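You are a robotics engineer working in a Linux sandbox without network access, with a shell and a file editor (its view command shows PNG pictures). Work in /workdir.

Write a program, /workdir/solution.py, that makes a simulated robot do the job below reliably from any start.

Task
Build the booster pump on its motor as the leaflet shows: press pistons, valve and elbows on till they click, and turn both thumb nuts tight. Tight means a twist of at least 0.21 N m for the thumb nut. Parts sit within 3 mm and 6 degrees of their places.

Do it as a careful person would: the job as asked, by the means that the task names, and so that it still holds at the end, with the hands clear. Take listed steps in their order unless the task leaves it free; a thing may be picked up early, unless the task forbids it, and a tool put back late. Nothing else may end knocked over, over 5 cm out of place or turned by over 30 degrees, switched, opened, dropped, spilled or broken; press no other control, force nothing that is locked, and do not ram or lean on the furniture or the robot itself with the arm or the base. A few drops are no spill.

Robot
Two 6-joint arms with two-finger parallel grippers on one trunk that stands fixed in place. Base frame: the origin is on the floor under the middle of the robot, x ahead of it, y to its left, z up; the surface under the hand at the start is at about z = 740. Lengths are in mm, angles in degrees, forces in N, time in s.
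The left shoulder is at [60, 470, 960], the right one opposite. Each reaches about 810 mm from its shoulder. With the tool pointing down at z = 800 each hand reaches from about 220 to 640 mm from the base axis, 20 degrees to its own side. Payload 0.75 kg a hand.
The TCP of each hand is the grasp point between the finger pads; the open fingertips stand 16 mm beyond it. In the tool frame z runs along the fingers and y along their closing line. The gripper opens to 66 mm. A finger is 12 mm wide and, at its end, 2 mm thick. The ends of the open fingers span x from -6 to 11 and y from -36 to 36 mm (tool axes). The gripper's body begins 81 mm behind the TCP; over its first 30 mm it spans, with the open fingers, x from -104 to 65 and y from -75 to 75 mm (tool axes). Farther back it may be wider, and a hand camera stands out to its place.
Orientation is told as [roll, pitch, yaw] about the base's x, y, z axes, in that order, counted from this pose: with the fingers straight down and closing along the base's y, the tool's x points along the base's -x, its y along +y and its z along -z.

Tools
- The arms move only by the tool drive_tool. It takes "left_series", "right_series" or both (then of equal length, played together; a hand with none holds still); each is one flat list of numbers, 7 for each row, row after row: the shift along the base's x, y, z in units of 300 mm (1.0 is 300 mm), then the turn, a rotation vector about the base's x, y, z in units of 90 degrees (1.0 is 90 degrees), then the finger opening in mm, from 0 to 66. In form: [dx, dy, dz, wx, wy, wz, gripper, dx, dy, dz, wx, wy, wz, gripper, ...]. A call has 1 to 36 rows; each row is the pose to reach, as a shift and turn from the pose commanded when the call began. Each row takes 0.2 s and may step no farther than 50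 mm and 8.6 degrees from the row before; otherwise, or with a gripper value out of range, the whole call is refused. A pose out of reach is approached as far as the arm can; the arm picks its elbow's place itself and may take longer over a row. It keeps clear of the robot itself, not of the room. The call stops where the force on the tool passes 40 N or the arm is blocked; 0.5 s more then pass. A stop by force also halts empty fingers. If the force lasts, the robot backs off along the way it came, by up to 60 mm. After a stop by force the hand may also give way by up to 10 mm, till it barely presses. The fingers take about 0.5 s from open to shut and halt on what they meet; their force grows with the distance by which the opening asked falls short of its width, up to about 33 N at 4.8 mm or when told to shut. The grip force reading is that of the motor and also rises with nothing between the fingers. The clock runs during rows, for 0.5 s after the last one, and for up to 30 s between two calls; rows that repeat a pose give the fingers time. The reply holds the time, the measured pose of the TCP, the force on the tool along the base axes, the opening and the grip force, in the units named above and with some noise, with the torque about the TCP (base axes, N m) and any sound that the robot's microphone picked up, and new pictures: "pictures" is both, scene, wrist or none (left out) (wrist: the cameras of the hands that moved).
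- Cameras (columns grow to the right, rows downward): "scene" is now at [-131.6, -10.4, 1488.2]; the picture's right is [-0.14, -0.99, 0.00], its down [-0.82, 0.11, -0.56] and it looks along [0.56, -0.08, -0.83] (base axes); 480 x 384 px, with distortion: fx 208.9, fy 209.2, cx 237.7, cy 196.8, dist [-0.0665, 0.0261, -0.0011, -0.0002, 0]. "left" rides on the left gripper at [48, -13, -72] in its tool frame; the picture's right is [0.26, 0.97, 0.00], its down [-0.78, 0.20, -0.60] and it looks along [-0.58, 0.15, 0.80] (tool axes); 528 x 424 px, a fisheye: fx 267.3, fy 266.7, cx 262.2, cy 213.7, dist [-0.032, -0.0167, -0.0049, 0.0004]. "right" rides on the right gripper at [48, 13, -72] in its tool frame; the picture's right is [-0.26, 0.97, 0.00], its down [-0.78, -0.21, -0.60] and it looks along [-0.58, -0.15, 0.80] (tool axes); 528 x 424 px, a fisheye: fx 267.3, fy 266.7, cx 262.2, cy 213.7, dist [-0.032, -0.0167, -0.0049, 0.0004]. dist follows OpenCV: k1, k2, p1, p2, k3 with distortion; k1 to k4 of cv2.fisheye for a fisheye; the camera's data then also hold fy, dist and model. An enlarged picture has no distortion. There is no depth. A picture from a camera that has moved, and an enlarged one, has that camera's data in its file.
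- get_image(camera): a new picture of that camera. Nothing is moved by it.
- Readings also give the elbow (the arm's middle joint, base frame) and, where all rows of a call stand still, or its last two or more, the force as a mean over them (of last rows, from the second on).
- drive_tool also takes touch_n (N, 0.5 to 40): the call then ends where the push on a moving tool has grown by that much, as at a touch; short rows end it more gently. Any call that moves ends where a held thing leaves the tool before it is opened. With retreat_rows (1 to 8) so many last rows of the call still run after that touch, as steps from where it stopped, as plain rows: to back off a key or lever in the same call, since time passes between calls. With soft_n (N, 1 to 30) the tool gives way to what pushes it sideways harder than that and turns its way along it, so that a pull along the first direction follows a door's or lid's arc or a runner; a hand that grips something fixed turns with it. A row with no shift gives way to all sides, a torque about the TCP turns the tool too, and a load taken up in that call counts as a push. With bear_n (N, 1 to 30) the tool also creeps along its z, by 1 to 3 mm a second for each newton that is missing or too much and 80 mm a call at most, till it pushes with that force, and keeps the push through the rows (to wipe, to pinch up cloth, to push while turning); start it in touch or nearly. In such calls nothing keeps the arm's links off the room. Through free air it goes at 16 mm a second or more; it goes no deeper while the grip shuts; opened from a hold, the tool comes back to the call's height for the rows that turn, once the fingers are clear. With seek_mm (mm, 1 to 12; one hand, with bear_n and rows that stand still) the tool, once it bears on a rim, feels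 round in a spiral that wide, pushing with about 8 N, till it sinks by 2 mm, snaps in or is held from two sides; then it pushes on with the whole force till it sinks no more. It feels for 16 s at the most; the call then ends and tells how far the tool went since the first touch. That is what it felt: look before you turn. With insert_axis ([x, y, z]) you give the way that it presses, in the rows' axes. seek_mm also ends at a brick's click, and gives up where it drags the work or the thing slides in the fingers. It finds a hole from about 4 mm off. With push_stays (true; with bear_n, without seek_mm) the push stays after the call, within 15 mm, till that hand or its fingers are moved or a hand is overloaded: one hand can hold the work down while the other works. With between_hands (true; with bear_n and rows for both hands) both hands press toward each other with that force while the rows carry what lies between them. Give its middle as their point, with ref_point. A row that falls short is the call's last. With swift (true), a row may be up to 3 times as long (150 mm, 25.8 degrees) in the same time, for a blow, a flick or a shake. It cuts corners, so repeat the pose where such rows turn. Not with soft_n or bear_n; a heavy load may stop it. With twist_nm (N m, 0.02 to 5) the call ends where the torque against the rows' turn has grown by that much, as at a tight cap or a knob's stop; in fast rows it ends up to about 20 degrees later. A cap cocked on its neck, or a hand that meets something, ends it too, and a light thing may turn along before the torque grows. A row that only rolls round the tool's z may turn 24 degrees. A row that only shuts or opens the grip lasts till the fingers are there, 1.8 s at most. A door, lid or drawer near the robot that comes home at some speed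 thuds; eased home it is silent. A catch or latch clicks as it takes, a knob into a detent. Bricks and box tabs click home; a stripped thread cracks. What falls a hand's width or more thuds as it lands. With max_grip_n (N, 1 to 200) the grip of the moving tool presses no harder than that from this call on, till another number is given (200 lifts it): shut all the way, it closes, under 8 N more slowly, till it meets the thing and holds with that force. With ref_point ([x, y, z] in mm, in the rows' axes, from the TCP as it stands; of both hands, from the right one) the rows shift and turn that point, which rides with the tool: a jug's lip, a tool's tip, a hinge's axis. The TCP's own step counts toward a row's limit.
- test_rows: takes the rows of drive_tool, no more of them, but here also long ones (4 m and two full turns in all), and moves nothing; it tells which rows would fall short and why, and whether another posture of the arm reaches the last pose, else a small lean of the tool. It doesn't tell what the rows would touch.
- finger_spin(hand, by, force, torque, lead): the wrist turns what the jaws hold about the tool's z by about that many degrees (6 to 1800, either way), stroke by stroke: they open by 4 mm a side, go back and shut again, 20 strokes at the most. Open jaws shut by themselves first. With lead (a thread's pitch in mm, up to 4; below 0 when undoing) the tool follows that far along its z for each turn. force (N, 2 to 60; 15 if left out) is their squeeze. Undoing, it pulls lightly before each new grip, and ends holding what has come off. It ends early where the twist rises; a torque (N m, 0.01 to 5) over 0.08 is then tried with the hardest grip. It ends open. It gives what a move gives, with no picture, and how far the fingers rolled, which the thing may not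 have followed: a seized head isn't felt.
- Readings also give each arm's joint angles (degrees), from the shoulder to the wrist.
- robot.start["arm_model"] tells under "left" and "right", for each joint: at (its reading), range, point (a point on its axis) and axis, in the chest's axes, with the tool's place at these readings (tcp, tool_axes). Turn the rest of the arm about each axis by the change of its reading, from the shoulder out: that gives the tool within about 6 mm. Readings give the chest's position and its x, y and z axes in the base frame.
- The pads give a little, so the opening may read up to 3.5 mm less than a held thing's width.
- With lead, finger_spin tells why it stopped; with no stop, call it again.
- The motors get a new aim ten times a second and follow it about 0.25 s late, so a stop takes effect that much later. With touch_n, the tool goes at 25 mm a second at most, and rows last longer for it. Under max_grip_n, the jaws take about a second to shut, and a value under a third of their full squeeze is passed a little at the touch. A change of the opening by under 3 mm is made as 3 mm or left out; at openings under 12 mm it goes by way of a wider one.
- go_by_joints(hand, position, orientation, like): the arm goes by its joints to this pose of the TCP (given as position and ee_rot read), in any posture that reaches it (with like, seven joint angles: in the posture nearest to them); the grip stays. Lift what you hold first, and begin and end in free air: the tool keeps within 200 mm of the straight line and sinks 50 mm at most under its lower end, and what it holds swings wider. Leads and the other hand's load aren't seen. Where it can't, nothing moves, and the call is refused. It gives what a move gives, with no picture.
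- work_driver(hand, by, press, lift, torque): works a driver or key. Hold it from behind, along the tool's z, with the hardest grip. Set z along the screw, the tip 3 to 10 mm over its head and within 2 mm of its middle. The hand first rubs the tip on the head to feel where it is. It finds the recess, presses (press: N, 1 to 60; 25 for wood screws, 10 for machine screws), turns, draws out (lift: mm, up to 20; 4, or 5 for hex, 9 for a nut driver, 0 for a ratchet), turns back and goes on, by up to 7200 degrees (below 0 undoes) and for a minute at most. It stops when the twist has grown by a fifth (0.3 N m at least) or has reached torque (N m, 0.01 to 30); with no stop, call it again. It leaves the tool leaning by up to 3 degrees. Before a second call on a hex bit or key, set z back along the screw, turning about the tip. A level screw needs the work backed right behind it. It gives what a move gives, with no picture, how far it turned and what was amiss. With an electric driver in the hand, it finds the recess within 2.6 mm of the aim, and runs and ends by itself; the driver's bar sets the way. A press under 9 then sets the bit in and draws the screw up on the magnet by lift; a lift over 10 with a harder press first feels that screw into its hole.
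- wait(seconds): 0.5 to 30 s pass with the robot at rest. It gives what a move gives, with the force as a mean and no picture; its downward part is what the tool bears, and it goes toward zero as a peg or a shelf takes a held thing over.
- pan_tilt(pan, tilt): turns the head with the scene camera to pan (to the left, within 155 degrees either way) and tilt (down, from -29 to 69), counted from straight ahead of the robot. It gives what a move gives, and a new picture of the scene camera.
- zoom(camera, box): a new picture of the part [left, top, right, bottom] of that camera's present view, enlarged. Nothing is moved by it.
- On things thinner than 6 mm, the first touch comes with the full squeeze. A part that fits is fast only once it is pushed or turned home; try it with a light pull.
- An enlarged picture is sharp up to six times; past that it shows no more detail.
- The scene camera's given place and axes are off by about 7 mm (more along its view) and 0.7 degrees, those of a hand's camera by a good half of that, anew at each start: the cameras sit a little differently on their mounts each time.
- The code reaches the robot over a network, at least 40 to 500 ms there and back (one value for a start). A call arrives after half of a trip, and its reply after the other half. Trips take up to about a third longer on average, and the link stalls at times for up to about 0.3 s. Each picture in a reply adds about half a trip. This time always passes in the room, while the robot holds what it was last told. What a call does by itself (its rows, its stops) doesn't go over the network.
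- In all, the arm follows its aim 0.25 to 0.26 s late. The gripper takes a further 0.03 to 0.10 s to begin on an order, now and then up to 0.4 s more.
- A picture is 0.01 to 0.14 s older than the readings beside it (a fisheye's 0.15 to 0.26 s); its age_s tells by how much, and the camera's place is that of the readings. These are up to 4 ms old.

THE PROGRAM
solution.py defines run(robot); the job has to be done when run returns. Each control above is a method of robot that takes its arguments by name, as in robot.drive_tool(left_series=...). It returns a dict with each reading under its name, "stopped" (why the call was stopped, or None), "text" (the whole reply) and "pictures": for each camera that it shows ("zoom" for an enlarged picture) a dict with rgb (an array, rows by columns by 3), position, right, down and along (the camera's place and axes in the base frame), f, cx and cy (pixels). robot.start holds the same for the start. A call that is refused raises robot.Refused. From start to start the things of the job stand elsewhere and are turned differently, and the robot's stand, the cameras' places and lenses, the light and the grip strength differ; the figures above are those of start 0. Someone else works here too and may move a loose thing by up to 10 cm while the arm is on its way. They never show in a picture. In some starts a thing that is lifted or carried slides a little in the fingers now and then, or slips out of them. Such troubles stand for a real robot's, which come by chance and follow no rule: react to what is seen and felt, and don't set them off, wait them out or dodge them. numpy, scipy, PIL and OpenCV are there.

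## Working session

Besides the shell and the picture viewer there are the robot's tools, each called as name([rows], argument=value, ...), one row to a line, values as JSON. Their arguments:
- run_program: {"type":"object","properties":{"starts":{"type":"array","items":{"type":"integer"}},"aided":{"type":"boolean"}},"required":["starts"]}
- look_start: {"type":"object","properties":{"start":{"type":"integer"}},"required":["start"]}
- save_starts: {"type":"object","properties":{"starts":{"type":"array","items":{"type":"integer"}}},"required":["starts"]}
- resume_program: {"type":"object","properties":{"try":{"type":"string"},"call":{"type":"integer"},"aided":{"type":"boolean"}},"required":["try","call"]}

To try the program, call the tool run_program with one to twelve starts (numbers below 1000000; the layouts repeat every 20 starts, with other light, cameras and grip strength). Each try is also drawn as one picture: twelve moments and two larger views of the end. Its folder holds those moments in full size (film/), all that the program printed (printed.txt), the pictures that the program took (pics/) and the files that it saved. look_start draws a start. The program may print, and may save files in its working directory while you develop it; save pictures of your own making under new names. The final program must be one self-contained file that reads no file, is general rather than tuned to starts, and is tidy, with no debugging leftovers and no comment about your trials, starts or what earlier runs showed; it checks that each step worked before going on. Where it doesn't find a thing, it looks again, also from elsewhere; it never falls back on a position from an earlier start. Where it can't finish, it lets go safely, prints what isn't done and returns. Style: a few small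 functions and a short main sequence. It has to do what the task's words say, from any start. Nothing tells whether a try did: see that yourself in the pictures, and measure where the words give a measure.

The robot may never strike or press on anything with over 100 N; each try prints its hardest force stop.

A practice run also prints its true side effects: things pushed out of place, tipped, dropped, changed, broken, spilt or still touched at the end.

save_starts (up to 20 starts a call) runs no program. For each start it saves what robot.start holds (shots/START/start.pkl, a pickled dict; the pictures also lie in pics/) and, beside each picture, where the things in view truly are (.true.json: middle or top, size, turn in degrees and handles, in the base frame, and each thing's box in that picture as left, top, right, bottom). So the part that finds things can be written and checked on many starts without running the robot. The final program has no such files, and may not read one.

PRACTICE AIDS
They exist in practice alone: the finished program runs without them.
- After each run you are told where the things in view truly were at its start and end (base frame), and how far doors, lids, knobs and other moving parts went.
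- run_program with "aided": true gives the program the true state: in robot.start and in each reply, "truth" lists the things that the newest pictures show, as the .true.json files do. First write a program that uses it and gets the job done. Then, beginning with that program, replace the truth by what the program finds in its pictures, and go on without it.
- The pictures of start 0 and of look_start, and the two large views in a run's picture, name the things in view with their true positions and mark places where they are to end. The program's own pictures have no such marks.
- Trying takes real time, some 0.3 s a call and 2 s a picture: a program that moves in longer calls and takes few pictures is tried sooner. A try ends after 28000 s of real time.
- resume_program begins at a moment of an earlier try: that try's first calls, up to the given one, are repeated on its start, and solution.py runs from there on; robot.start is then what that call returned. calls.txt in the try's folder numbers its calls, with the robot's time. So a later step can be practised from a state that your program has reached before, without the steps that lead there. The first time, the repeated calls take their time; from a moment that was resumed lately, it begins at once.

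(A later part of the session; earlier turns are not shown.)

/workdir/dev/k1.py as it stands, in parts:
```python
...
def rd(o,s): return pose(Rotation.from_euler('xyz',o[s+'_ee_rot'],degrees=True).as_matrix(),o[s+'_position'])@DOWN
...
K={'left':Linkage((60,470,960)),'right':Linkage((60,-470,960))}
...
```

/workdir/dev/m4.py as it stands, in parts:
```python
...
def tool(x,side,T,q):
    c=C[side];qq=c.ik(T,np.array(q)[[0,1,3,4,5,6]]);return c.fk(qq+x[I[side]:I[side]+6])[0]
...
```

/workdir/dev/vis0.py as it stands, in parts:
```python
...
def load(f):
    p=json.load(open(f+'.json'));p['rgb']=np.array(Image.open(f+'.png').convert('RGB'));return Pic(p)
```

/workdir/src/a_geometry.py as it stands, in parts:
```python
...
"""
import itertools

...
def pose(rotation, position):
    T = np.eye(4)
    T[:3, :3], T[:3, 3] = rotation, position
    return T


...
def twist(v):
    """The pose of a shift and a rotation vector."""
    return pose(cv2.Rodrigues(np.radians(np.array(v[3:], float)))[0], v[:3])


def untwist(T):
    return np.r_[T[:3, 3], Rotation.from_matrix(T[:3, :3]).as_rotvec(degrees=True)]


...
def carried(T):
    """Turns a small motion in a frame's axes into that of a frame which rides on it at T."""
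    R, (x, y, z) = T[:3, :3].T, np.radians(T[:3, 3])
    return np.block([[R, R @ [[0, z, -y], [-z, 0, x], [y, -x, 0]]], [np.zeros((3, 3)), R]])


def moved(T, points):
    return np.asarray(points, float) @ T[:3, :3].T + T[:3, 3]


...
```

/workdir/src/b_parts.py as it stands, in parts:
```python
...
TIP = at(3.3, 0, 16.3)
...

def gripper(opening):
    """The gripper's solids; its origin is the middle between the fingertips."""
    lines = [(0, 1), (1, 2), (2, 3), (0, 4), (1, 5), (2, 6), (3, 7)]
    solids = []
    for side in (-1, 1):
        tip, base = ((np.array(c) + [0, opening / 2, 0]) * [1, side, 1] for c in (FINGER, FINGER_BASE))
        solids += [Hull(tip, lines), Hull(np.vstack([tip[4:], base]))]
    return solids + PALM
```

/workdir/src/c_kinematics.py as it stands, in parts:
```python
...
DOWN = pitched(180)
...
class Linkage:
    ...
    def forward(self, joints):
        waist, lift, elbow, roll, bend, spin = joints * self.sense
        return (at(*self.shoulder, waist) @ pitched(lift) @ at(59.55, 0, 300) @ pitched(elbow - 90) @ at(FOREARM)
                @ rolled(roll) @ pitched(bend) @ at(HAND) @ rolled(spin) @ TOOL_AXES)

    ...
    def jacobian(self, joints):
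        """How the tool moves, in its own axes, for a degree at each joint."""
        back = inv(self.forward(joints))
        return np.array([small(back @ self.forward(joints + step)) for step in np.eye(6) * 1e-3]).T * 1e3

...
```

```bash
cd /workdir && cat > dev/k3.py <<'E'
from k1 import *
np.set_printoptions(precision=2,suppress=True,linewidth=220,sign=' ')
L=pickle.load(open('/workdir/runs/006_start0/log.pkl','rb'));k=K['right']
def tau(e):
    T=rd(e['o'],'right');J=k.jacobian(e['q']);F=T[:3,:3].T@e['o']['right_ft_force'];M=T[:3,:3].T@e['o']['right_torque']
    return (J[:3].T@F/1000+np.radians(J[3:].T@M))*180/np.pi
f=lambda v,p=2:' '.join(f'{x:6.{p}f}' for x in v)
import sys
for e in L[1:]:
    if any(e['tag'].startswith(a) for a in sys.argv[1:]):
        print(f"{e['tag'][:12]:12}",f(e['q']-e['cmd']),'|',f(k.forward(e['q'])[:3,3]-k.forward(e['cmd'])[:3,3],1),'|',f(tau(e)),'|',f(e['o']['right_ft_force'],1),e['o']['stopped'] or '')
E
cd dev; python3 k3.py far
```

```text
far go        -0.33  -0.17   0.72   1.24   0.66  -1.15 |   -3.1   -3.0   -4.0 |   0.25   0.97   1.73  -0.08   1.10  -0.03 |   -3.7   -3.2   -1.5 
far still     -0.32  -0.07   0.58   1.26   0.60  -1.15 |   -2.7   -2.4   -4.0 |   0.42   0.17   1.02   0.01   0.83  -0.03 |   -3.3   -2.4   -0.2 
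far still     -0.33  -0.02   0.49   1.26   0.65  -1.15 |   -2.5   -2.3   -3.9 |   0.11  -0.02   1.01  -0.07   0.84  -0.03 |   -3.4   -3.2    0.0 
far still     -0.33  -0.02   0.50   1.31   0.54  -1.18 |   -2.3   -2.1   -3.8 |  -0.07  -0.20   0.61  -0.08   0.61  -0.05 |   -2.2   -2.5    0.4 
far still     -0.36   0.05   0.36   1.28   0.50  -1.09 |   -1.6   -1.9   -3.5 |  -0.25   0.08   0.77  -0.13   0.61  -0.02 |   -2.0   -2.6   -0.1 
far ramp      -0.53  -0.09   0.24   1.32   0.26  -1.39 |    0.5   -2.5   -0.6 |   0.04  -1.60  -1.35   0.06  -0.44  -0.04 |    1.1    1.1    2.8 
far ramp      -0.47  -0.26   0.25   1.04   0.23  -1.14 |    0.6   -2.6    1.0 |  -0.03  -0.94  -0.95   0.01  -0.44  -0.04 |    1.1    1.0    1.5 
far ramp      -0.54  -0.21   0.11   1.28   0.47  -1.16 |    0.5   -2.7    1.2 |   0.13  -0.35   0.16  -0.02   0.20  -0.03 |   -1.5   -1.2    0.4 
far ramp      -0.63  -0.22   0.06   1.23   0.31  -1.26 |    1.8   -3.0    2.0 |   0.66  -0.21  -0.11   0.14  -0.04  -0.03 |   -0.9    0.6    0.2 
far ramp      -0.54  -0.08   0.16   1.27   0.25  -1.06 |    0.9   -2.4   -0.1 |   0.02  -0.48   0.11   0.00   0.20  -0.01 |   -1.5   -1.5    0.6 
far ramp      -0.58  -0.18   0.10   1.18   0.18  -1.25 |    1.7   -2.6    1.5 |  -0.16  -1.38  -0.85  -0.03  -0.21  -0.04 |    0.0   -0.4    2.2 
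far ramp      -0.59  -0.31   0.40   1.40  -0.08  -1.23 |    1.2   -2.5    1.4 |   0.18  -1.06  -0.85   0.07  -0.34  -0.01 |    0.2    0.7    1.6 
far ramp      -0.61  -0.10   0.39   1.36   0.74  -1.34 |   -0.6   -4.2   -2.1 |  -0.17  -0.73  -0.23  -0.01   0.06   0.01 |   -0.6   -1.0    1.2 
far ramp      -0.57  -0.06   0.31   1.22   0.40  -1.19 |    0.4   -3.3   -1.5 |  -0.29  -0.25   0.56  -0.14   0.46  -0.00 |   -2.1   -2.8    0.3 
far ramp      -0.47  -0.17   0.33   1.08   0.22  -1.06 |    0.3   -2.6   -0.3 |  -0.50   0.14   0.26  -0.16   0.07  -0.02 |   -0.1   -1.3   -0.4 
far ramp      -0.49  -0.33   0.49   0.94   0.16  -1.04 |    0.4   -3.3    0.3 |  -0.07  -0.94  -0.69  -0.01  -0.19  -0.03 |    0.4    0.2    1.6 
far ramp      -0.46  -0.22   0.37   1.04   0.15  -0.95 |    0.3   -2.5    0.1 |   0.37  -0.44  -0.18   0.01  -0.02  -0.06 |   -0.8    0.0    0.6 
far ramp      -0.29   0.00   0.43   1.26   0.44  -0.81 |   -2.3   -1.6   -3.0 |   0.09  -0.01   0.70  -0.02   0.52   0.01 |   -2.4   -2.3    0.0 
far ramp      -0.15   0.08   0.54   1.37   0.61  -0.73 |   -4.3   -1.0   -4.8 |   0.10   0.15   0.96   0.03   0.62   0.04 |   -3.0   -2.9   -0.4 
far ramp      -0.32   0.31   0.42   1.53   0.68  -1.02 |   -3.1   -1.7   -6.5 |   0.30   0.15   0.38   0.04   0.27  -0.02 |   -1.2   -0.6   -0.2 
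far ramp      -0.25   0.46   0.58   1.62   0.62  -1.01 |   -4.1   -1.4   -9.0 |   0.03   0.90   1.01  -0.00   0.53   0.04 |   -1.3   -1.3   -1.3 
far ramp      -0.16   0.59   0.69   1.16   0.72  -0.86 |   -4.6   -2.0  -11.7 |   0.00   0.33   0.70  -0.04   0.50   0.01 |   -1.4   -1.5   -0.3 
far ramp      -0.11   0.73   0.41   1.24   0.59  -0.98 |   -4.0   -0.5  -11.1 |   0.01  -0.26  -0.34   0.08  -0.11   0.03 |    0.7    0.7    0.6 
far ramp      -0.16   0.84   0.55   1.37   0.49  -1.00 |   -3.9   -0.8  -13.0 |   0.16   0.33  -0.28   0.03  -0.27  -0.01 |    1.5    1.9   -0.4 
far ramp      -0.18   1.02   0.66   1.49   0.35  -1.16 |   -3.8   -0.7  -15.5 |  -0.08   0.63  -0.30   0.03  -0.43   0.03 |    2.4    2.3   -1.0 
far ramp      -0.27   1.10   0.63   1.58   0.55  -1.32 |   -3.7   -1.4  -16.5 |  -0.50  -0.02  -0.30  -0.04  -0.22   0.04 |    1.5    0.4    0.1 
far ramp      -0.15   1.30   0.19   1.32   0.74  -0.87 |   -3.3   -0.2  -16.1 |  -0.35   0.88   0.55  -0.09   0.05   0.03 |    0.3   -0.4   -1.6 
far ramp      -0.19   1.45   0.25   1.46   0.99  -1.03 |   -4.0   -0.8  -18.6 |   0.08   0.78   0.46   0.02   0.08   0.02 |    0.0    0.2   -1.3 
far ramp      -0.24   1.55   0.17   1.54   0.69  -1.24 |   -2.7   -0.2  -18.6 |   0.03   0.44  -0.45   0.07  -0.44   0.04 |    2.5    2.6   -0.5 
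far ramp      -0.41   1.31   0.53   1.43   0.22  -1.48 |   -1.2   -1.9  -17.7 |   0.17   0.53  -0.97   0.07  -0.88  -0.03 |    4.3    4.6   -0.7 
far ramp      -0.54   1.14   0.38   1.42   0.32  -1.36 |   -0.0   -2.7  -15.0 |  -0.05   0.77   0.17  -0.00  -0.18   0.00 |    1.0    0.9   -1.4 
far ramp      -0.46   1.06   0.05   1.31   0.40  -1.33 |    0.2   -1.6  -11.9 |  -0.28   0.19  -0.76  -0.01  -0.67   0.01 |    3.2    2.6   -0.3 
far ramp      -0.55   0.83   0.67   1.47   0.12  -1.28 |   -0.4   -3.1  -13.1 |  -0.24   0.70   0.01  -0.06  -0.23   0.01 |    1.7    1.2   -1.1 
far ramp      -0.39   0.64   0.69   1.29  -0.07  -1.25 |   -1.0   -2.0  -10.9 |  -0.19   0.07  -0.70   0.00  -0.53   0.00 |    2.7    2.3    0.0 
far ramp      -0.42   0.47   0.54   1.08   0.07  -1.08 |   -0.3   -2.6   -8.4 |   0.49  -0.43  -0.28   0.16  -0.12   0.01 |   -0.7    0.5    0.5 
far ramp      -0.33   0.38   0.29   1.04   0.08  -1.00 |   -0.3   -1.3   -5.7 |  -0.27  -0.25  -0.65  -0.01  -0.50   0.00 |    1.7    1.2    0.2 
far ramp      -0.45   0.19   0.30   1.13   0.05  -1.02 |    0.5   -2.0   -3.6 |  -0.39  -0.36  -0.52  -0.10  -0.36  -0.01 |    1.2    0.4    0.4 
far ramp      -0.48   0.04   0.26   1.12   0.31  -0.98 |    0.3   -2.6   -2.2 |   0.14  -0.07   0.25  -0.03   0.18  -0.03 |   -1.2   -0.9    0.0 
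far ramp      -0.46   0.04   0.17   1.01   0.36  -1.00 |    0.4   -2.5   -1.7 |   0.12  -0.04   0.45  -0.03   0.30  -0.02 |   -1.8   -1.6   -0.1 
far ramp      -0.50  -0.05   0.39   1.26   0.16  -1.18 |    0.2   -2.5   -1.7 |  -0.26  -0.42  -0.55  -0.05  -0.25  -0.02 |    1.3    0.7    0.8 
far ramp      -0.41  -0.18   0.32   1.17   0.09  -0.99 |    0.0   -1.6    0.2 |  -0.70  -0.55  -0.14  -0.20   0.00  -0.00 |    0.0   -1.6    0.8 
far joint0    -0.34  -0.17   0.59   1.07   0.10  -1.06 |   -1.2   -2.1   -1.8 |  -0.35  -0.59  -0.37  -0.05  -0.12   0.00 |    0.3   -0.5    0.9 
far joint0    -0.21  -0.18   0.91   1.10  -0.01  -1.00 |   -2.9   -1.8   -3.7 |  -0.18   0.06  -0.21  -0.09  -0.15  -0.03 |    1.1    0.7    0.0 
far joint1    -0.21   1.63   0.68   1.27   0.46  -1.04 |   -3.8   -1.7  -22.0 |   0.23   1.13   0.26  -0.00  -0.25  -0.01 |    1.0    1.7   -2.1 
far joint1    -0.24  -0.36   0.63   1.54   0.36  -1.33 |   -3.5   -1.0   -0.2 |  -0.42  -0.70  -0.70  -0.10  -0.27  -0.01 |    1.4    0.5    1.3 
far joint2    -0.32  -0.11   0.85   1.28   0.33  -1.37 |   -2.9   -2.7   -4.6 |   0.21   0.28   1.28   0.02   0.86   0.04 |   -3.9   -3.6   -0.6 
far joint2    -0.28  -0.17   0.08   0.98   0.29  -0.99 |   -0.5   -0.8    1.3 |  -0.04  -0.74  -0.79   0.00  -0.43  -0.03 |    0.9    0.9    1.0 
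far joint3    -0.33  -0.16   0.38   1.58   0.38  -1.19 |   -2.3   -1.0   -0.8 |   0.54  -0.74  -0.77   0.20  -0.31   0.00 |    0.3    1.6    1.2 
far joint3    -0.33  -0.13   0.63   1.13   0.24  -1.09 |   -1.8   -2.3   -2.7 |   0.26  -0.25   0.14  -0.00   0.18  -0.02 |   -1.3   -0.7    0.4 
far joint4    -0.34  -0.10   0.54   1.53   0.82  -1.30 |   -3.5   -2.5   -3.3 |   0.19  -0.16   0.06   0.06   0.16  -0.01 |   -0.6   -0.3    0.4 
far joint4    -0.33  -0.11   0.61   1.40   0.07  -1.01 |   -1.8   -1.4   -2.3 |  -0.27  -0.49  -0.35   0.00  -0.12   0.02 |    0.4   -0.2    0.8 
far joint5    -0.33  -0.14   0.84   1.36   0.01  -0.75 |   -2.3   -2.0   -3.5 |   0.11  -0.52   0.07   0.05   0.24   0.02 |   -1.4   -1.2    0.9 
far joint5    -0.33  -0.11   0.79   1.17   0.04  -0.96 |   -1.9   -2.3   -3.7 |   0.37   0.22   0.71   0.07   0.45   0.03 |   -2.3   -1.5   -0.4 
far updown    -0.39  -0.27   0.26   1.35   0.49  -1.08 |   -1.2   -1.7    1.1 |  -0.17  -0.16  -0.18  -0.06  -0.03  -0.04 |    0.6    0.1    0.4 
far updown    -0.33  -0.22   0.18   1.28   0.61  -0.98 |   -1.6   -1.4    0.9 |  -0.31  -1.34  -0.93  -0.05  -0.20  -0.04 |    0.8    0.0    2.4 
far updown    -0.34  -0.38   0.41   1.27   0.43  -1.10 |   -1.7   -1.8    1.2 |   0.35  -0.72  -0.67   0.09  -0.19  -0.03 |    0.4    1.2    1.3 
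far updown    -0.34   0.70   1.35   1.63  -0.20  -1.49 |   -3.9   -2.9  -15.4 |  -0.74   1.29   0.91  -0.22   0.15   0.02 |    0.4   -1.3   -2.3 
far updown    -0.32   0.86   1.19   1.51  -0.13  -1.29 |   -3.6   -2.6  -16.1 |  -0.14   0.60   0.52  -0.05   0.13   0.02 |   -0.4   -0.7   -1.1 
far updown    -0.32   0.78   0.84   1.44   0.30  -1.18 |   -3.5   -2.5  -13.6 |  -0.36   0.46   0.23  -0.09   0.02   0.05 |    0.6   -0.1   -0.7 
far updown    -0.36  -0.02   0.12   1.34   0.59  -1.15 |   -1.3   -1.4   -0.8 |   0.40  -0.56  -0.30   0.09   0.04  -0.01 |   -0.5    0.4    1.1 
far updown    -0.35  -0.03  -0.23   1.31   0.84  -1.07 |   -0.9   -0.8    1.2 |   0.05  -0.47  -0.46   0.02  -0.13  -0.02 |    0.6    0.7    0.9 
far updown    -0.34  -0.12  -0.06   1.20   0.73  -1.01 |   -1.0   -1.2    1.1 |  -0.22  -0.16  -0.12  -0.06   0.00   0.00 |    0.4   -0.1    0.4 
far updown    -0.35   1.01   0.86   1.55   0.16  -1.22 |   -3.2   -2.5  -15.9 |   0.59   0.86   0.49   0.10   0.04   0.02 |   -0.7    0.8   -1.6 
far updown    -0.32   1.06   0.97   1.33   0.03  -0.98 |   -3.1   -2.7  -17.2 |   0.34   0.79   0.58   0.09   0.11   0.02 |   -0.8    0.0   -1.5 
far updown    -0.32   0.93   0.77   1.32   0.27  -0.93 |   -3.0   -2.6  -14.8 |   0.17   0.59   0.28  -0.00   0.02  -0.02 |    0.1    0.5   -1.0 
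far updown    -0.34   0.15   0.32   1.27   0.39  -1.04 |   -1.5   -1.7   -3.7 |  -0.33  -0.14  -0.59  -0.03  -0.35   0.00 |    2.1    1.4    0.3 
far updown    -0.34   0.08   0.11   1.22   0.67  -0.96 |   -1.5   -1.6   -2.0 |  -0.28  -0.83  -0.85  -0.06  -0.31  -0.02 |    1.5    0.9    1.5 
far updown    -0.36  -0.08   0.17   1.35   0.60  -1.16 |   -1.5   -1.5   -0.5 |   0.01  -0.70  -0.56  -0.01  -0.12  -0.03 |    0.5    0.5    1.3 
far updown    -0.33   0.86   1.00   1.50   0.06  -1.27 |   -3.4   -2.6  -15.2 |   0.01   0.34   0.47  -0.06   0.18  -0.04 |   -0.9   -1.0   -0.7 
far updown    -0.33   1.04   1.00   1.45   0.08  -1.24 |   -3.4   -2.7  -17.1 |  -0.15   0.85   0.72  -0.09   0.21  -0.01 |   -0.5   -0.9   -1.5 
far updown    -0.33   0.90   0.78   1.43   0.33  -1.19 |   -3.3   -2.6  -14.6 |  -0.15   0.96   0.37  -0.08  -0.03  -0.03 |    1.0    0.6   -1.6 
```

```bash
cd /workdir/dev; python3 k3.py "near go" "near still" "near joint" "near updown" over press up touch after down bear; python3 - <<'E'
import pickle
L=pickle.load(open('/workdir/runs/006_start0/log.pkl','rb'))
for e in L:
    if e['tag'] in('bear','touch'): print(e['o']['text'][:900])
for e in L[1:7]+L[42:54]: print(e['tag'],e['o']['clock'],e['o']['right_joint angles'],e['o']['right_position'],e['o']['right_ee_rot'])
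E
```

```text
near go       -0.36  -0.05  -0.18   1.00   2.01  -0.97 |   -4.6   -0.4    0.5 |   0.08   0.46  -0.42   0.07  -0.24   0.01 |    1.8    1.7   -1.9 
near still    -0.46  -0.18  -0.05   0.93   1.95  -1.00 |   -4.6   -1.3    0.7 |  -0.25   0.29  -0.94   0.03  -0.57   0.01 |    3.2    1.7   -1.9 
near still    -0.47  -0.20  -0.02   0.94   1.95  -1.02 |   -4.7   -1.4    0.7 |   0.07   0.21  -0.96   0.11  -0.47  -0.02 |    2.7    2.3   -1.7 
near still    -0.47  -0.22   0.01   0.95   1.94  -1.03 |   -4.8   -1.5    0.7 |  -0.13   0.25  -0.73   0.00  -0.41  -0.02 |    2.5    1.4   -1.5 
near still    -0.53  -0.31   0.12   1.15   1.89  -1.26 |   -5.0   -1.7    0.9 |  -0.24   0.35  -0.39  -0.07  -0.35  -0.04 |    2.0    0.6   -1.7 
near joint0   -0.45  -0.73  -0.17   0.74   1.22  -1.03 |   -0.2    0.3    4.9 |  -0.04  -0.40  -0.42   0.10  -0.17   0.04 |    0.2    0.3    0.8 
near joint0   -0.63  -0.77  -0.11   0.69   1.46  -0.66 |   -0.6   -0.9    4.8 |   0.01  -0.05   0.13  -0.00   0.01   0.00 |   -0.5   -0.3    0.1 
near joint1   -0.52   0.31  -0.11   1.01   1.52  -1.26 |   -3.4   -1.3   -1.3 |  -0.07   0.35  -0.37  -0.05  -0.32  -0.05 |    1.6    1.0   -1.8 
near joint1   -0.56  -1.02  -0.07   1.26   1.63  -1.74 |   -1.4    0.4    6.3 |   0.24  -0.32  -0.28   0.11   0.02  -0.01 |   -0.3    0.7    0.9 
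near joint2   -0.62  -0.83   0.82   1.42   1.64  -1.58 |   -7.0   -3.5    1.8 |   0.11  -0.40   0.33  -0.05   0.39  -0.04 |   -1.4   -1.1    2.2 
near joint2   -0.55  -0.76  -0.24   1.09   1.70  -1.48 |   -1.1    0.5    5.4 |  -0.03  -0.58  -0.97   0.12  -0.34   0.00 |    1.3    1.1    1.0 
near joint3   -0.63  -0.84  -0.10   1.31   1.68  -1.33 |   -1.5   -0.1    5.3 |  -0.24  -0.01   0.00   0.01  -0.03   0.06 |    0.3   -0.5    0.1 
near joint3   -0.87  -0.83  -0.03   0.83   1.73  -1.68 |   -1.0   -2.1    4.8 |   0.17  -0.04   0.14  -0.03   0.05  -0.05 |   -0.7    0.0    0.1 
near joint4   -0.78  -0.78   0.02   0.84   1.90  -1.14 |   -2.4   -2.1    4.1 |  -0.02  -0.05  -0.36   0.04  -0.09   0.00 |    0.9    0.6    0.0 
near joint4   -0.78  -0.82   0.08   1.00   1.19  -1.41 |   -0.3   -1.6    4.5 |  -0.22  -0.00  -0.08  -0.05  -0.19   0.00 |    0.4   -0.4   -0.4 
near joint5   -0.85  -0.78   0.10   1.02   1.70  -1.31 |   -2.0   -2.3    4.1 |   0.05   0.01  -0.31   0.10  -0.12   0.02 |    0.6    0.8   -0.4 
near joint5   -0.80  -0.78   0.12   1.09   1.68  -2.08 |   -2.2   -2.0    4.1 |  -0.13   0.00  -0.03  -0.06  -0.07  -0.02 |    0.3   -0.3   -0.1 
near updown   -0.86  -0.90  -0.03   1.16   1.79  -1.69 |   -1.0   -1.1    5.4 |  -0.17  -0.61  -0.62  -0.01  -0.08  -0.03 |    1.0   -0.1    1.9 
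near updown   -0.93  -0.97  -0.06   1.12   2.00  -1.71 |   -1.0   -1.2    5.9 |   0.01  -0.54  -0.46   0.05   0.03  -0.01 |    0.4    0.2    1.8 
near updown   -0.89  -1.00   0.06   1.17   1.89  -1.64 |   -1.4   -1.3    5.7 |  -0.07  -0.46  -0.15  -0.03   0.12  -0.03 |    0.0   -0.6    1.9 
near updown   -0.84   0.32   0.65   1.73   1.29  -2.32 |   -6.4   -4.5   -3.6 |  -0.03   0.71   0.41  -0.07  -0.10   0.00 |    0.1    0.1   -2.6 
near updown   -0.88   0.22   0.61   1.63   1.44  -2.31 |   -6.3   -4.6   -3.0 |  -0.08   0.78   0.36  -0.09  -0.18  -0.01 |    0.4    0.1   -3.0 
near updown   -0.89  -0.17   0.50   1.39   1.84  -2.01 |   -6.1   -4.3   -0.6 |   0.16   0.21   0.49  -0.06   0.29  -0.01 |   -0.9   -0.3    0.1 
near updown   -0.94  -0.75  -0.06   1.19   1.89  -1.92 |   -1.1   -1.5    4.7 |   0.14  -0.56  -0.49   0.08   0.06  -0.00 |    0.2    0.6    1.9 
near updown   -0.97  -0.84  -0.07   1.25   1.94  -1.98 |   -0.9   -1.3    5.3 |   0.35  -0.42  -0.39   0.09   0.13  -0.05 |   -0.1    1.0    1.4 
near updown   -0.95  -0.90  -0.08   1.14   1.97  -1.77 |   -0.8   -1.2    5.6 |  -0.20  -0.60  -0.46  -0.05  -0.07  -0.05 |    0.7   -0.5    1.9 
near updown   -0.98   0.26   0.40   1.48   1.57  -2.05 |   -5.1   -4.5   -2.5 |  -0.32   0.62   0.19  -0.04  -0.28   0.06 |    0.8   -0.2   -2.6 
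near updown   -0.89   0.32   0.53   1.54   1.31  -2.16 |   -5.5   -4.5   -3.3 |   0.16   0.54   0.51   0.02   0.03   0.02 |   -0.8    0.2   -1.9 
near updown   -0.88  -0.08   0.41   1.28   1.72  -1.81 |   -5.3   -4.1   -0.8 |   0.11   0.22   0.10  -0.02   0.09  -0.03 |    0.1    0.3   -0.5 
near updown   -0.92  -0.97   0.07   1.17   1.76  -1.67 |   -1.1   -1.6    5.5 |  -0.16  -0.13  -0.30  -0.00  -0.05  -0.00 |    0.9    0.0    0.4 
near updown   -0.88  -0.98   0.18   1.35   1.75  -1.83 |   -1.9   -1.6    5.2 |  -0.11  -0.57  -0.26  -0.01   0.08  -0.03 |    0.1   -0.6    2.1 
near updown   -0.92  -0.84   0.07   1.25   1.89  -1.78 |   -1.7   -1.6    4.8 |  -0.04  -0.36  -0.27   0.00   0.09  -0.02 |    0.4   -0.1    1.5 
near updown   -0.83   0.43   0.72   1.78   1.04  -2.40 |   -6.3   -4.7   -4.4 |   0.34   0.69   0.28   0.10  -0.06   0.05 |   -0.4    1.4   -2.7 
near updown   -0.92   0.26   0.64   1.69   1.39  -2.42 |   -6.3   -4.8   -3.3 |   0.28   0.61   0.66   0.02   0.13   0.02 |   -1.2    0.3   -1.9 
near updown   -0.87  -0.13   0.55   1.20   1.71  -1.83 |   -6.1   -4.7   -1.1 |   0.15   0.48   0.54  -0.02   0.20   0.02 |   -0.7    0.0   -1.1 
over          -0.62  -0.81   1.04   3.08   0.31  -3.28 |   -3.0   -5.6    1.1 |  -0.02  -0.51   0.44   0.04   0.34   0.03 |   -1.4   -1.8    2.2 
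over          -0.57  -0.86   0.86   3.10   0.53  -3.29 |   -2.5   -5.0    2.1 |   0.34  -0.29   0.15   0.08   0.16   0.03 |   -1.2   -0.2    1.2 
press         -0.56  -0.80   0.81   3.09   0.53  -3.27 |   -2.4   -4.8    1.9 |   0.13  -0.14   0.35   0.06   0.27   0.03 |   -1.0   -0.7    1.1 
press         -0.50  -0.80   0.81   3.06   0.42  -3.20 |   -2.5   -4.3    2.0 |  -0.02  -0.09   0.47  -0.01   0.32  -0.01 |   -0.8   -1.2    1.1 
press         -0.45  -0.97   0.79   3.06   0.62  -3.15 |   -2.7   -4.0    3.2 |  -0.19  -0.26   0.08  -0.03   0.15  -0.00 |    0.0   -0.7    1.1 
press         -0.47  -0.95   0.80   3.14   0.59  -3.25 |   -2.6   -4.1    3.1 |  -0.22  -0.48  -0.17  -0.01   0.07   0.02 |    0.3   -0.4    1.5 
press         -0.46  -0.94   0.78   3.18   0.60  -3.29 |   -2.6   -4.0    3.1 |   0.12  -0.48   0.04  -0.01   0.15  -0.02 |   -0.7   -0.5    1.7 
press         -0.46  -0.83   0.82   3.23   0.45  -3.34 |   -2.7   -4.1    2.3 |  -0.00   0.13   0.23  -0.02   0.16  -0.01 |   -0.2   -0.3    0.1 
press         -0.47  -0.75   0.80   3.34   0.58  -3.46 |   -3.0   -4.6    1.6 |  -0.45   0.05   0.76  -0.10   0.45  -0.04 |   -0.4   -2.3    1.1 
press         -0.50  -0.87   0.84   3.41   0.47  -3.56 |   -2.5   -4.3    2.5 |  -0.06  -0.51   0.26  -0.02   0.26  -0.01 |   -0.8   -1.3    2.1 
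press         -0.39  -0.90   0.85   3.33   0.48  -3.39 |   -3.1   -3.9    2.7 |   0.04  -0.40   0.10   0.02   0.15   0.01 |   -0.6   -0.6    1.5 
press         -0.41  -0.94   0.86   3.40   0.42  -3.47 |   -2.8   -3.7    3.1 |   0.06  -0.30   0.25  -0.03   0.20  -0.03 |   -0.8   -0.9    1.4 
press         -0.41  -0.91   0.81   3.48   0.53  -3.55 |   -2.9   -3.8    2.9 |   0.11  -0.02   0.19   0.01   0.16   0.00 |   -0.5   -0.2    0.5 
press         -0.38  -1.07   0.93   3.50   0.47  -3.55 |   -3.1   -3.8    3.7 |  -0.22  -0.32  -0.12  -0.03   0.05  -0.00 |    0.4   -0.3    1.0 
press         -0.44  -1.05   0.94   3.67   0.55  -3.78 |   -3.0   -4.3    3.5 |   0.22  -0.69  -0.22   0.02   0.04   0.00 |   -0.6    0.1    2.0 
press         -0.38  -1.22   0.94   3.66   0.71  -3.71 |   -3.3   -4.0    4.6 |  -0.66  -2.78   0.80  -0.08   0.80   0.01 |   -3.0   -6.3   10.0 
press         -0.39  -1.52   0.96   3.76   0.99  -3.82 |   -3.2   -4.0    6.5 |  -0.25  -4.57   1.37   0.01   1.34   0.03 |   -6.5   -9.3   16.5 
press         -0.40  -1.84   0.98   3.86   1.29  -3.94 |   -3.1   -4.0    8.5 |   0.01  -5.89   1.26  -0.00   1.46  -0.01 |   -8.0  -10.4   20.5 
press         -0.39  -2.17   1.07   3.91   1.42  -3.98 |   -3.1   -3.9   10.5 |   0.16  -6.92   2.83  -0.02   2.42  -0.04 |  -12.1  -15.2   26.2 
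press         -0.03  -2.58   1.18   4.43   1.52  -4.54 |   -5.3   -1.7   13.1 |   1.10  -0.64  -0.40   0.08  -0.11  -0.05 |   -1.8    1.6    1.4 stopped in row 1 (right hand): the force on the tool passed its limit at 45 N (the readings are from after the stop); the commanded pose is now the measured one
press         -0.49  -2.84   1.22   4.47   1.74  -4.54 |   -2.5   -3.9   14.7 |   0.07  -0.21   0.61   0.07   0.38   0.06 |   -1.5   -1.5    1.7 
press         -0.50  -3.12   1.23   4.57   2.01  -4.65 |   -2.4   -3.8   16.5 |   0.09  -1.45   1.04   0.02   0.74   0.01 |   -3.5   -4.1    6.2 
press         -0.50  -3.45   1.28   4.68   2.29  -4.76 |   -2.4   -3.8   18.5 |  -0.33  -3.68   1.30  -0.02   1.17   0.02 |   -5.4   -8.1   13.6 
press         -0.50  -3.76   1.37   4.77   2.41  -4.85 |   -2.3   -3.7   20.4 |  -0.02  -5.42   1.88   0.02   1.71   0.02 |   -8.7  -11.2   20.0 
up            -0.50  -1.18   0.84   3.12   1.57  -3.28 |   -4.8   -6.3    3.3 |  -0.32   0.91   0.48  -0.04   0.02   0.01 |    0.6   -0.4   -2.4 
touch         -0.55  -4.20   1.12   5.17   3.30  -5.38 |   -1.7   -3.2   23.8 |   0.24  -1.44   0.57   0.01   0.41  -0.01 |   -3.0   -3.0    5.2 stopped in row 4 (right hand): the force on the tool changed by as much as was asked; the commanded pose now lies on the row's line, as far along as the tool got
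after touch   -0.55  -4.22   1.12   5.17   3.32  -5.38 |   -1.7   -3.2   23.9 |   0.50  -0.80   0.44   0.04   0.26  -0.01 |   -2.6   -1.5    3.0 
up20          -0.54  -3.18   0.69   4.21   3.12  -4.38 |   -2.3   -3.8   17.8 |  -0.43   0.69  -0.41  -0.03  -0.34   0.02 |    2.2    1.3   -2.8 
down5         -0.51  -4.01   0.77   4.36   3.66  -4.53 |   -2.0   -3.2   23.2 |   0.10  -0.31  -0.50   0.02  -0.12   0.01 |    0.5    1.1    0.5 
bear          -0.54  -1.69   0.82   4.21   0.69  -4.32 |   -0.9   -2.4    8.7 |   0.10  -6.20   1.44  -0.06   1.55  -0.06 |   -8.8  -11.2   21.6 
after bear    -0.54  -1.69   0.82   4.21   0.69  -4.32 |   -0.9   -2.4    8.7 |  -0.04  -6.46   0.99  -0.07   1.37  -0.05 |   -8.0  -10.6   21.8 
up30          -0.55   0.71   0.59   3.34  -0.46  -3.40 |   -2.7   -4.6   -7.5 |  -0.21   0.50  -0.14  -0.04  -0.20  -0.01 |    1.1    0.6   -1.9 
clock: 213.0
left_position: [298.3, 351.1, 953.9]
left_ee_rot: [-0.9, -20.1, -30.1]
left_ft_force: [0.3, 0.0, -0.2]
left_torque: [0.03, 0.0, -0.04]
left_opening: 66.1
left_grasp_force: 0.0
left_joint angles: [24.3, -26.2, 0.0, 138.5, 4.0, 47.9, -8.2]
left_elbow: [-11.8, 503.2, 1255.0]
right_position: [328.3, -123.2, 753.8]
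right_ee_rot: [0.9, -19.7, 49.8]
right_ft_force: [-3.0, -3.0, 5.2]
right_torque: [0.01, -0.04, 0.0]
right_opening: 0.0
right_grasp_force: 0.1
right_joint angles: [52.2, 30.1, 0.0, 115.6, 0.3, 14.6, 1.9]
right_elbow: [183.8, -310.1, 1190.1]
right joints allow a turn about the tool's z of: [170.0, -180.0]
chest position: [-0.1, 0.1, 959.9]
chest axes: [[1.0, 0.0, 0.0001], [0.0, 1.0, 0.0], [-0.0001, 0.0, 1.0]]
head pan, tilt: [-7.9, 55.6]
stops so far: 1, the hardest at 45 N
stopped in row 4 (right hand): the force on the tool changed by as much as was asked; the commande
clock: 220.3
left_position: [298.3, 351.1, 953.9]
left_ee_rot: [-0.9, -20.1, -30.1]
left_ft_force: [0.2, 0.5, 0.3]
left_mean force: [0.02, -0.09, -0.1]
left_torque: [0.0, 0.0, 0.01]
left_opening: 66.1
left_grasp_force: 0.1
left_joint angles: [24.3, -26.2, 0.0, 138.5, 4.0, 47.9, -8.2]
left_elbow: [-11.8, 503.2, 1255.0]
right_position: [329.1, -122.4, 753.7]
right_ee_rot: [0.9, -20.1, 49.7]
right_ft_force: [-8.8, -11.2, 21.6]
right_mean force: [-3.49, -4.8, 10.23]
right_torque: [-0.31, 0.19, 0.05]
right_opening: 0.0
right_grasp_force: 0.1
right_joint angles: [52.2, 30.2, 0.0, 115.6, 0.3, 14.1, 2.0]
right_elbow: [184.0, -310.1, 1189.2]
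right joints allow a turn about the tool's z of: [170.0, -180.0]
chest position: [-0.4, -0.0, 959.9]
chest axes: [[1.0, 0.0, 0.0004], [0.0, 1.0, 0.0002], [-0.0004, -0.0002, 1.0]]
head pan, tilt: [-7.9, 55.6]
stops so far: 1, the hardest at 45 N
far go 10.2 [42.4, 32.5, 0.0, 65.1, 10.5, 49.6, -17.3] [496.9, -33.0, 976.0] [1.0, -34.1, 55.0]
far still 11.6 [42.4, 32.6, 0.0, 64.9, 10.5, 49.6, -17.3] [497.3, -32.4, 976.0] [1.0, -34.2, 55.0]
far still 12.9 [42.4, 32.6, 0.0, 64.9, 10.5, 49.6, -17.3] [497.5, -32.3, 976.1] [1.0, -34.2, 55.0]
far still 14.3 [42.4, 32.7, 0.0, 64.8, 10.5, 49.6, -17.3] [497.7, -32.1, 976.2] [1.0, -34.3, 55.0]
far still 18.2 [42.4, 32.7, 0.0, 64.7, 10.5, 49.6, -17.3] [498.4, -31.9, 976.5] [1.0, -34.4, 54.9]
far ramp 19.2 [42.4, 32.7, 0.0, 64.7, 10.6, 49.4, -17.3] [498.4, -31.6, 976.5] [1.1, -34.5, 54.9]
far joint0 58.6 [42.2, 34.3, 0.0, 66.7, 12.1, 50.9, -15.5] [487.9, -37.7, 943.9] [5.1, -29.7, 51.0]
far joint0 59.7 [44.3, 34.3, 0.0, 67.0, 12.2, 50.9, -15.5] [470.8, -22.7, 942.0] [5.2, -29.5, 53.0]
far joint1 60.8 [44.3, 34.1, 0.0, 66.9, 12.4, 51.2, -15.5] [470.0, -22.5, 945.0] [5.4, -29.5, 53.0]
far joint1 61.8 [44.3, 34.1, 0.0, 66.9, 12.6, 51.1, -15.8] [470.2, -21.9, 945.5] [5.5, -29.7, 53.1]
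far joint2 62.9 [44.3, 34.4, 0.0, 65.0, 12.3, 51.2, -15.7] [476.3, -18.1, 954.9] [4.9, -31.2, 53.4]
far joint2 64.0 [44.3, 34.3, 0.0, 66.2, 12.1, 51.2, -15.5] [473.2, -21.7, 947.0] [5.0, -30.0, 53.1]
far joint3 65.1 [44.3, 34.3, 0.0, 66.5, 10.6, 51.2, -15.6] [475.0, -25.8, 944.0] [3.4, -29.4, 54.3]
far joint3 66.2 [44.3, 34.3, 0.0, 66.8, 12.1, 51.1, -15.5] [471.9, -23.2, 943.0] [5.2, -29.5, 53.0]
far joint4 67.3 [44.2, 34.3, 0.0, 66.8, 12.6, 49.5, -15.7] [475.1, -19.7, 945.8] [5.2, -31.0, 52.8]
far joint4 68.3 [44.2, 34.4, 0.0, 66.8, 12.5, 50.8, -15.4] [471.9, -22.3, 943.4] [5.5, -29.7, 52.7]
far joint5 69.5 [44.2, 34.4, 0.0, 66.9, 12.4, 50.9, -17.1] [471.4, -22.9, 942.2] [4.5, -29.7, 54.7]
far joint5 70.8 [44.2, 34.4, 0.0, 66.9, 12.2, 50.9, -15.4] [471.8, -23.2, 942.0] [5.3, -29.5, 52.8]
```

```bash
cd /workdir
cat > src/d_belief.py <<'E'
# ---------------------------------------------------------------- where things are

def spread(shift, turn):
    """Standard deviations of a pose; each is one number or three."""
    return np.r_[np.broadcast_to(shift, 3), np.broadcast_to(turn, 3)].astype(float)


class Belief:
    """A Kalman filter of the errors of all frames, six numbers for each."""

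    def __init__(self):
        self.frames, self.cov = [], np.zeros((0, 0))

    def add(self, frame):
        self.frames.append(frame)
        self.cov = np.pad(self.cov, (0, 6))
        return slice(len(self.cov) - 6, len(self.cov))

    def learn(self, H, information, pull):
        """Takes in a measurement of H times the errors; pull is its information times its value."""
        cross = self.cov @ H.T
        gain = cross @ inv(np.eye(6) + information @ H @ cross)
        step = gain @ pull
        self.cov -= gain @ information @ cross.T
        self.cov = (self.cov + self.cov.T) / 2 + np.diag((.04 * step) ** 2)
        for frame in self.frames:
            frame.correct(step[frame.slot])


class Frame:
    """A pose in a parent frame, or in the room."""

    def __init__(self, belief, parent, local, doubt):
        self.belief, self.slot = belief, belief.add(self)
        self.put(parent, local, doubt)

    def put(self, parent, local, doubt):
        self.parent, self.local = parent, local
        self.belief.cov[self.slot] = self.belief.cov[:, self.slot] = 0
        self.loosen(doubt)

    @property
    def T(self):
        return self.parent.T @ self.local if self.parent else self.local

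    def jacobian(self):
        J = carried(self.local) @ self.parent.jacobian() if self.parent else np.zeros((6, len(self.belief.cov)))
        J[:, self.slot] += np.eye(6)
        return J

    def correct(self, step):
        self.local = self.local @ twist(step)

    def seen_from(self, other):
        """This frame's pose in another one, and how that depends on the errors."""
        if other is None:
            return self.T, self.jacobian()
        T = inv(other.T) @ self.T
        return T, self.jacobian() - carried(T) @ other.jacobian()

    def loosen(self, doubt, axes=np.eye(4)):
        """Adds doubt, given along some axes in this frame."""
        A = carried(inv(axes)) * doubt
        self.belief.cov[self.slot, self.slot] += A @ A.T

    def ride_on(self, parent):
        self.local, H = self.seen_from(parent)
        self.parent, cov = parent, self.belief.cov
        cov[self.slot] = H @ cov
        cov[:, self.slot] = cov @ H.T

    def expect(self, other, T, doubt):
        """Takes in that this frame lies at about T in another one."""
        present, H = self.seen_from(other)
        information = np.diag(doubt ** -2)
        self.belief.learn(H, information, information @ untwist(inv(present) @ T))


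class Joints(Frame):
    """The true pose of a tool. Its errors are the offsets of the joints' readings."""

    def __init__(self, belief, linkage):
        super().__init__(belief, None, None, spread(1, (3, 2.5, 2.5)))
        self.linkage, self.read, self.offsets = linkage, np.zeros(6), np.zeros(6)

    @property
    def T(self):
        return self.linkage.forward(self.read + self.offsets)

    def jacobian(self):
        J = np.zeros((6, len(self.belief.cov)))
        J[:, self.slot] = self.linkage.jacobian(self.read + self.offsets)
        return J

    def correct(self, step):
        self.offsets = self.offsets + step


class Flex(Frame):
    """What the offsets do not explain. It changes as the arm moves."""
    DOUBT = spread(.6, .15)

    def __init__(self, belief, parent):
        super().__init__(belief, parent, np.eye(4), self.DOUBT)

    def fade(self, travel):
        kept = np.exp(-travel / 80)
        self.local = twist(kept * untwist(self.local))
        self.belief.cov[self.slot] *= kept
        self.belief.cov[:, self.slot] *= kept
        self.loosen(self.DOUBT * np.sqrt(1 - kept ** 2))


class Part(Frame):
    def __init__(self, belief, kind, T):
        super().__init__(belief, None, T, spread(0, 0))
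        self.kind, self.solids = kind, kind.solids


class Fingers(Frame):
    def __init__(self, belief, parent):
        super().__init__(belief, parent, TIP, spread(.7, .2))
        self.opening = 66

    @property
    def solids(self):
        return gripper(round(self.opening, 1))


E
python3 - <<'E'
s=open('/workdir/src/b_parts.py').read()
s=s.replace('def gripper(opening):','@functools.lru_cache(256)\ndef gripper(opening):')
open('/workdir/src/b_parts.py','w').write(s)
s=open('/workdir/src/a_geometry.py').read()
s=s.replace('import itertools','import functools\nimport itertools')
open('/workdir/src/a_geometry.py','w').write(s)
E
cat src/a_geometry.py src/c_kinematics.py > solution.py; cat >> solution.py <<'E'
import pickle
def rd(o,s): return pose(Rotation.from_euler('xyz',o[s+'_ee_rot'],degrees=True).as_matrix(),o[s+'_position'])@DOWN
def camT(c): return pose(Rotation.from_matrix(np.array([c['right'],c['down'],c['along']]).T).as_matrix(),c['position'])
def run(robot):
    rows={}
    for s,y in(('left',470),('right',-470)):
        d=np.array([380,y,1000])-robot.start[s+'_position']
        rows[s+'_series']=[float(x) for i in range(12) for x in [*d/300*(i+1)/12,0,0,0,66]]
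    o=robot.drive_tool(**rows,pictures='wrist')
    for s in('left','right'): print(s,untwist(inv(rd(robot.start,s))@camT(robot.start['pictures'][s])).round(2),untwist(inv(rd(o,s))@camT(o['pictures'][s])).round(2))
    c=robot.start['pictures']['scene']
    P=moved(inv(camT(c)),list(itertools.product((220,720),(-560,460),(740,790))))
    uv=cv2.projectPoints(P,np.zeros(3),np.zeros(3),np.array([[c['f'],0,c['cx']],[0,c['fy'],c['cy']],[0,0,1]]),c['dist'])[0][:,0]
    lo,hi=uv.min(0),uv.max(0);n=np.ceil((hi-lo)/[92,73]).astype(int);print(lo,hi,n)
    for i in range(n[0]):
        for j in range(n[1]):
            m=lo+(hi-lo)*(np.array([i,j])+.5)/n
            robot.zoom(camera='scene',box=[float(x) for x in np.r_[m-[50,40],m+[50,40]]])
    robot.zoom(camera='scene',box=[190,60,310,156])
E
```

```text
(no output)
```

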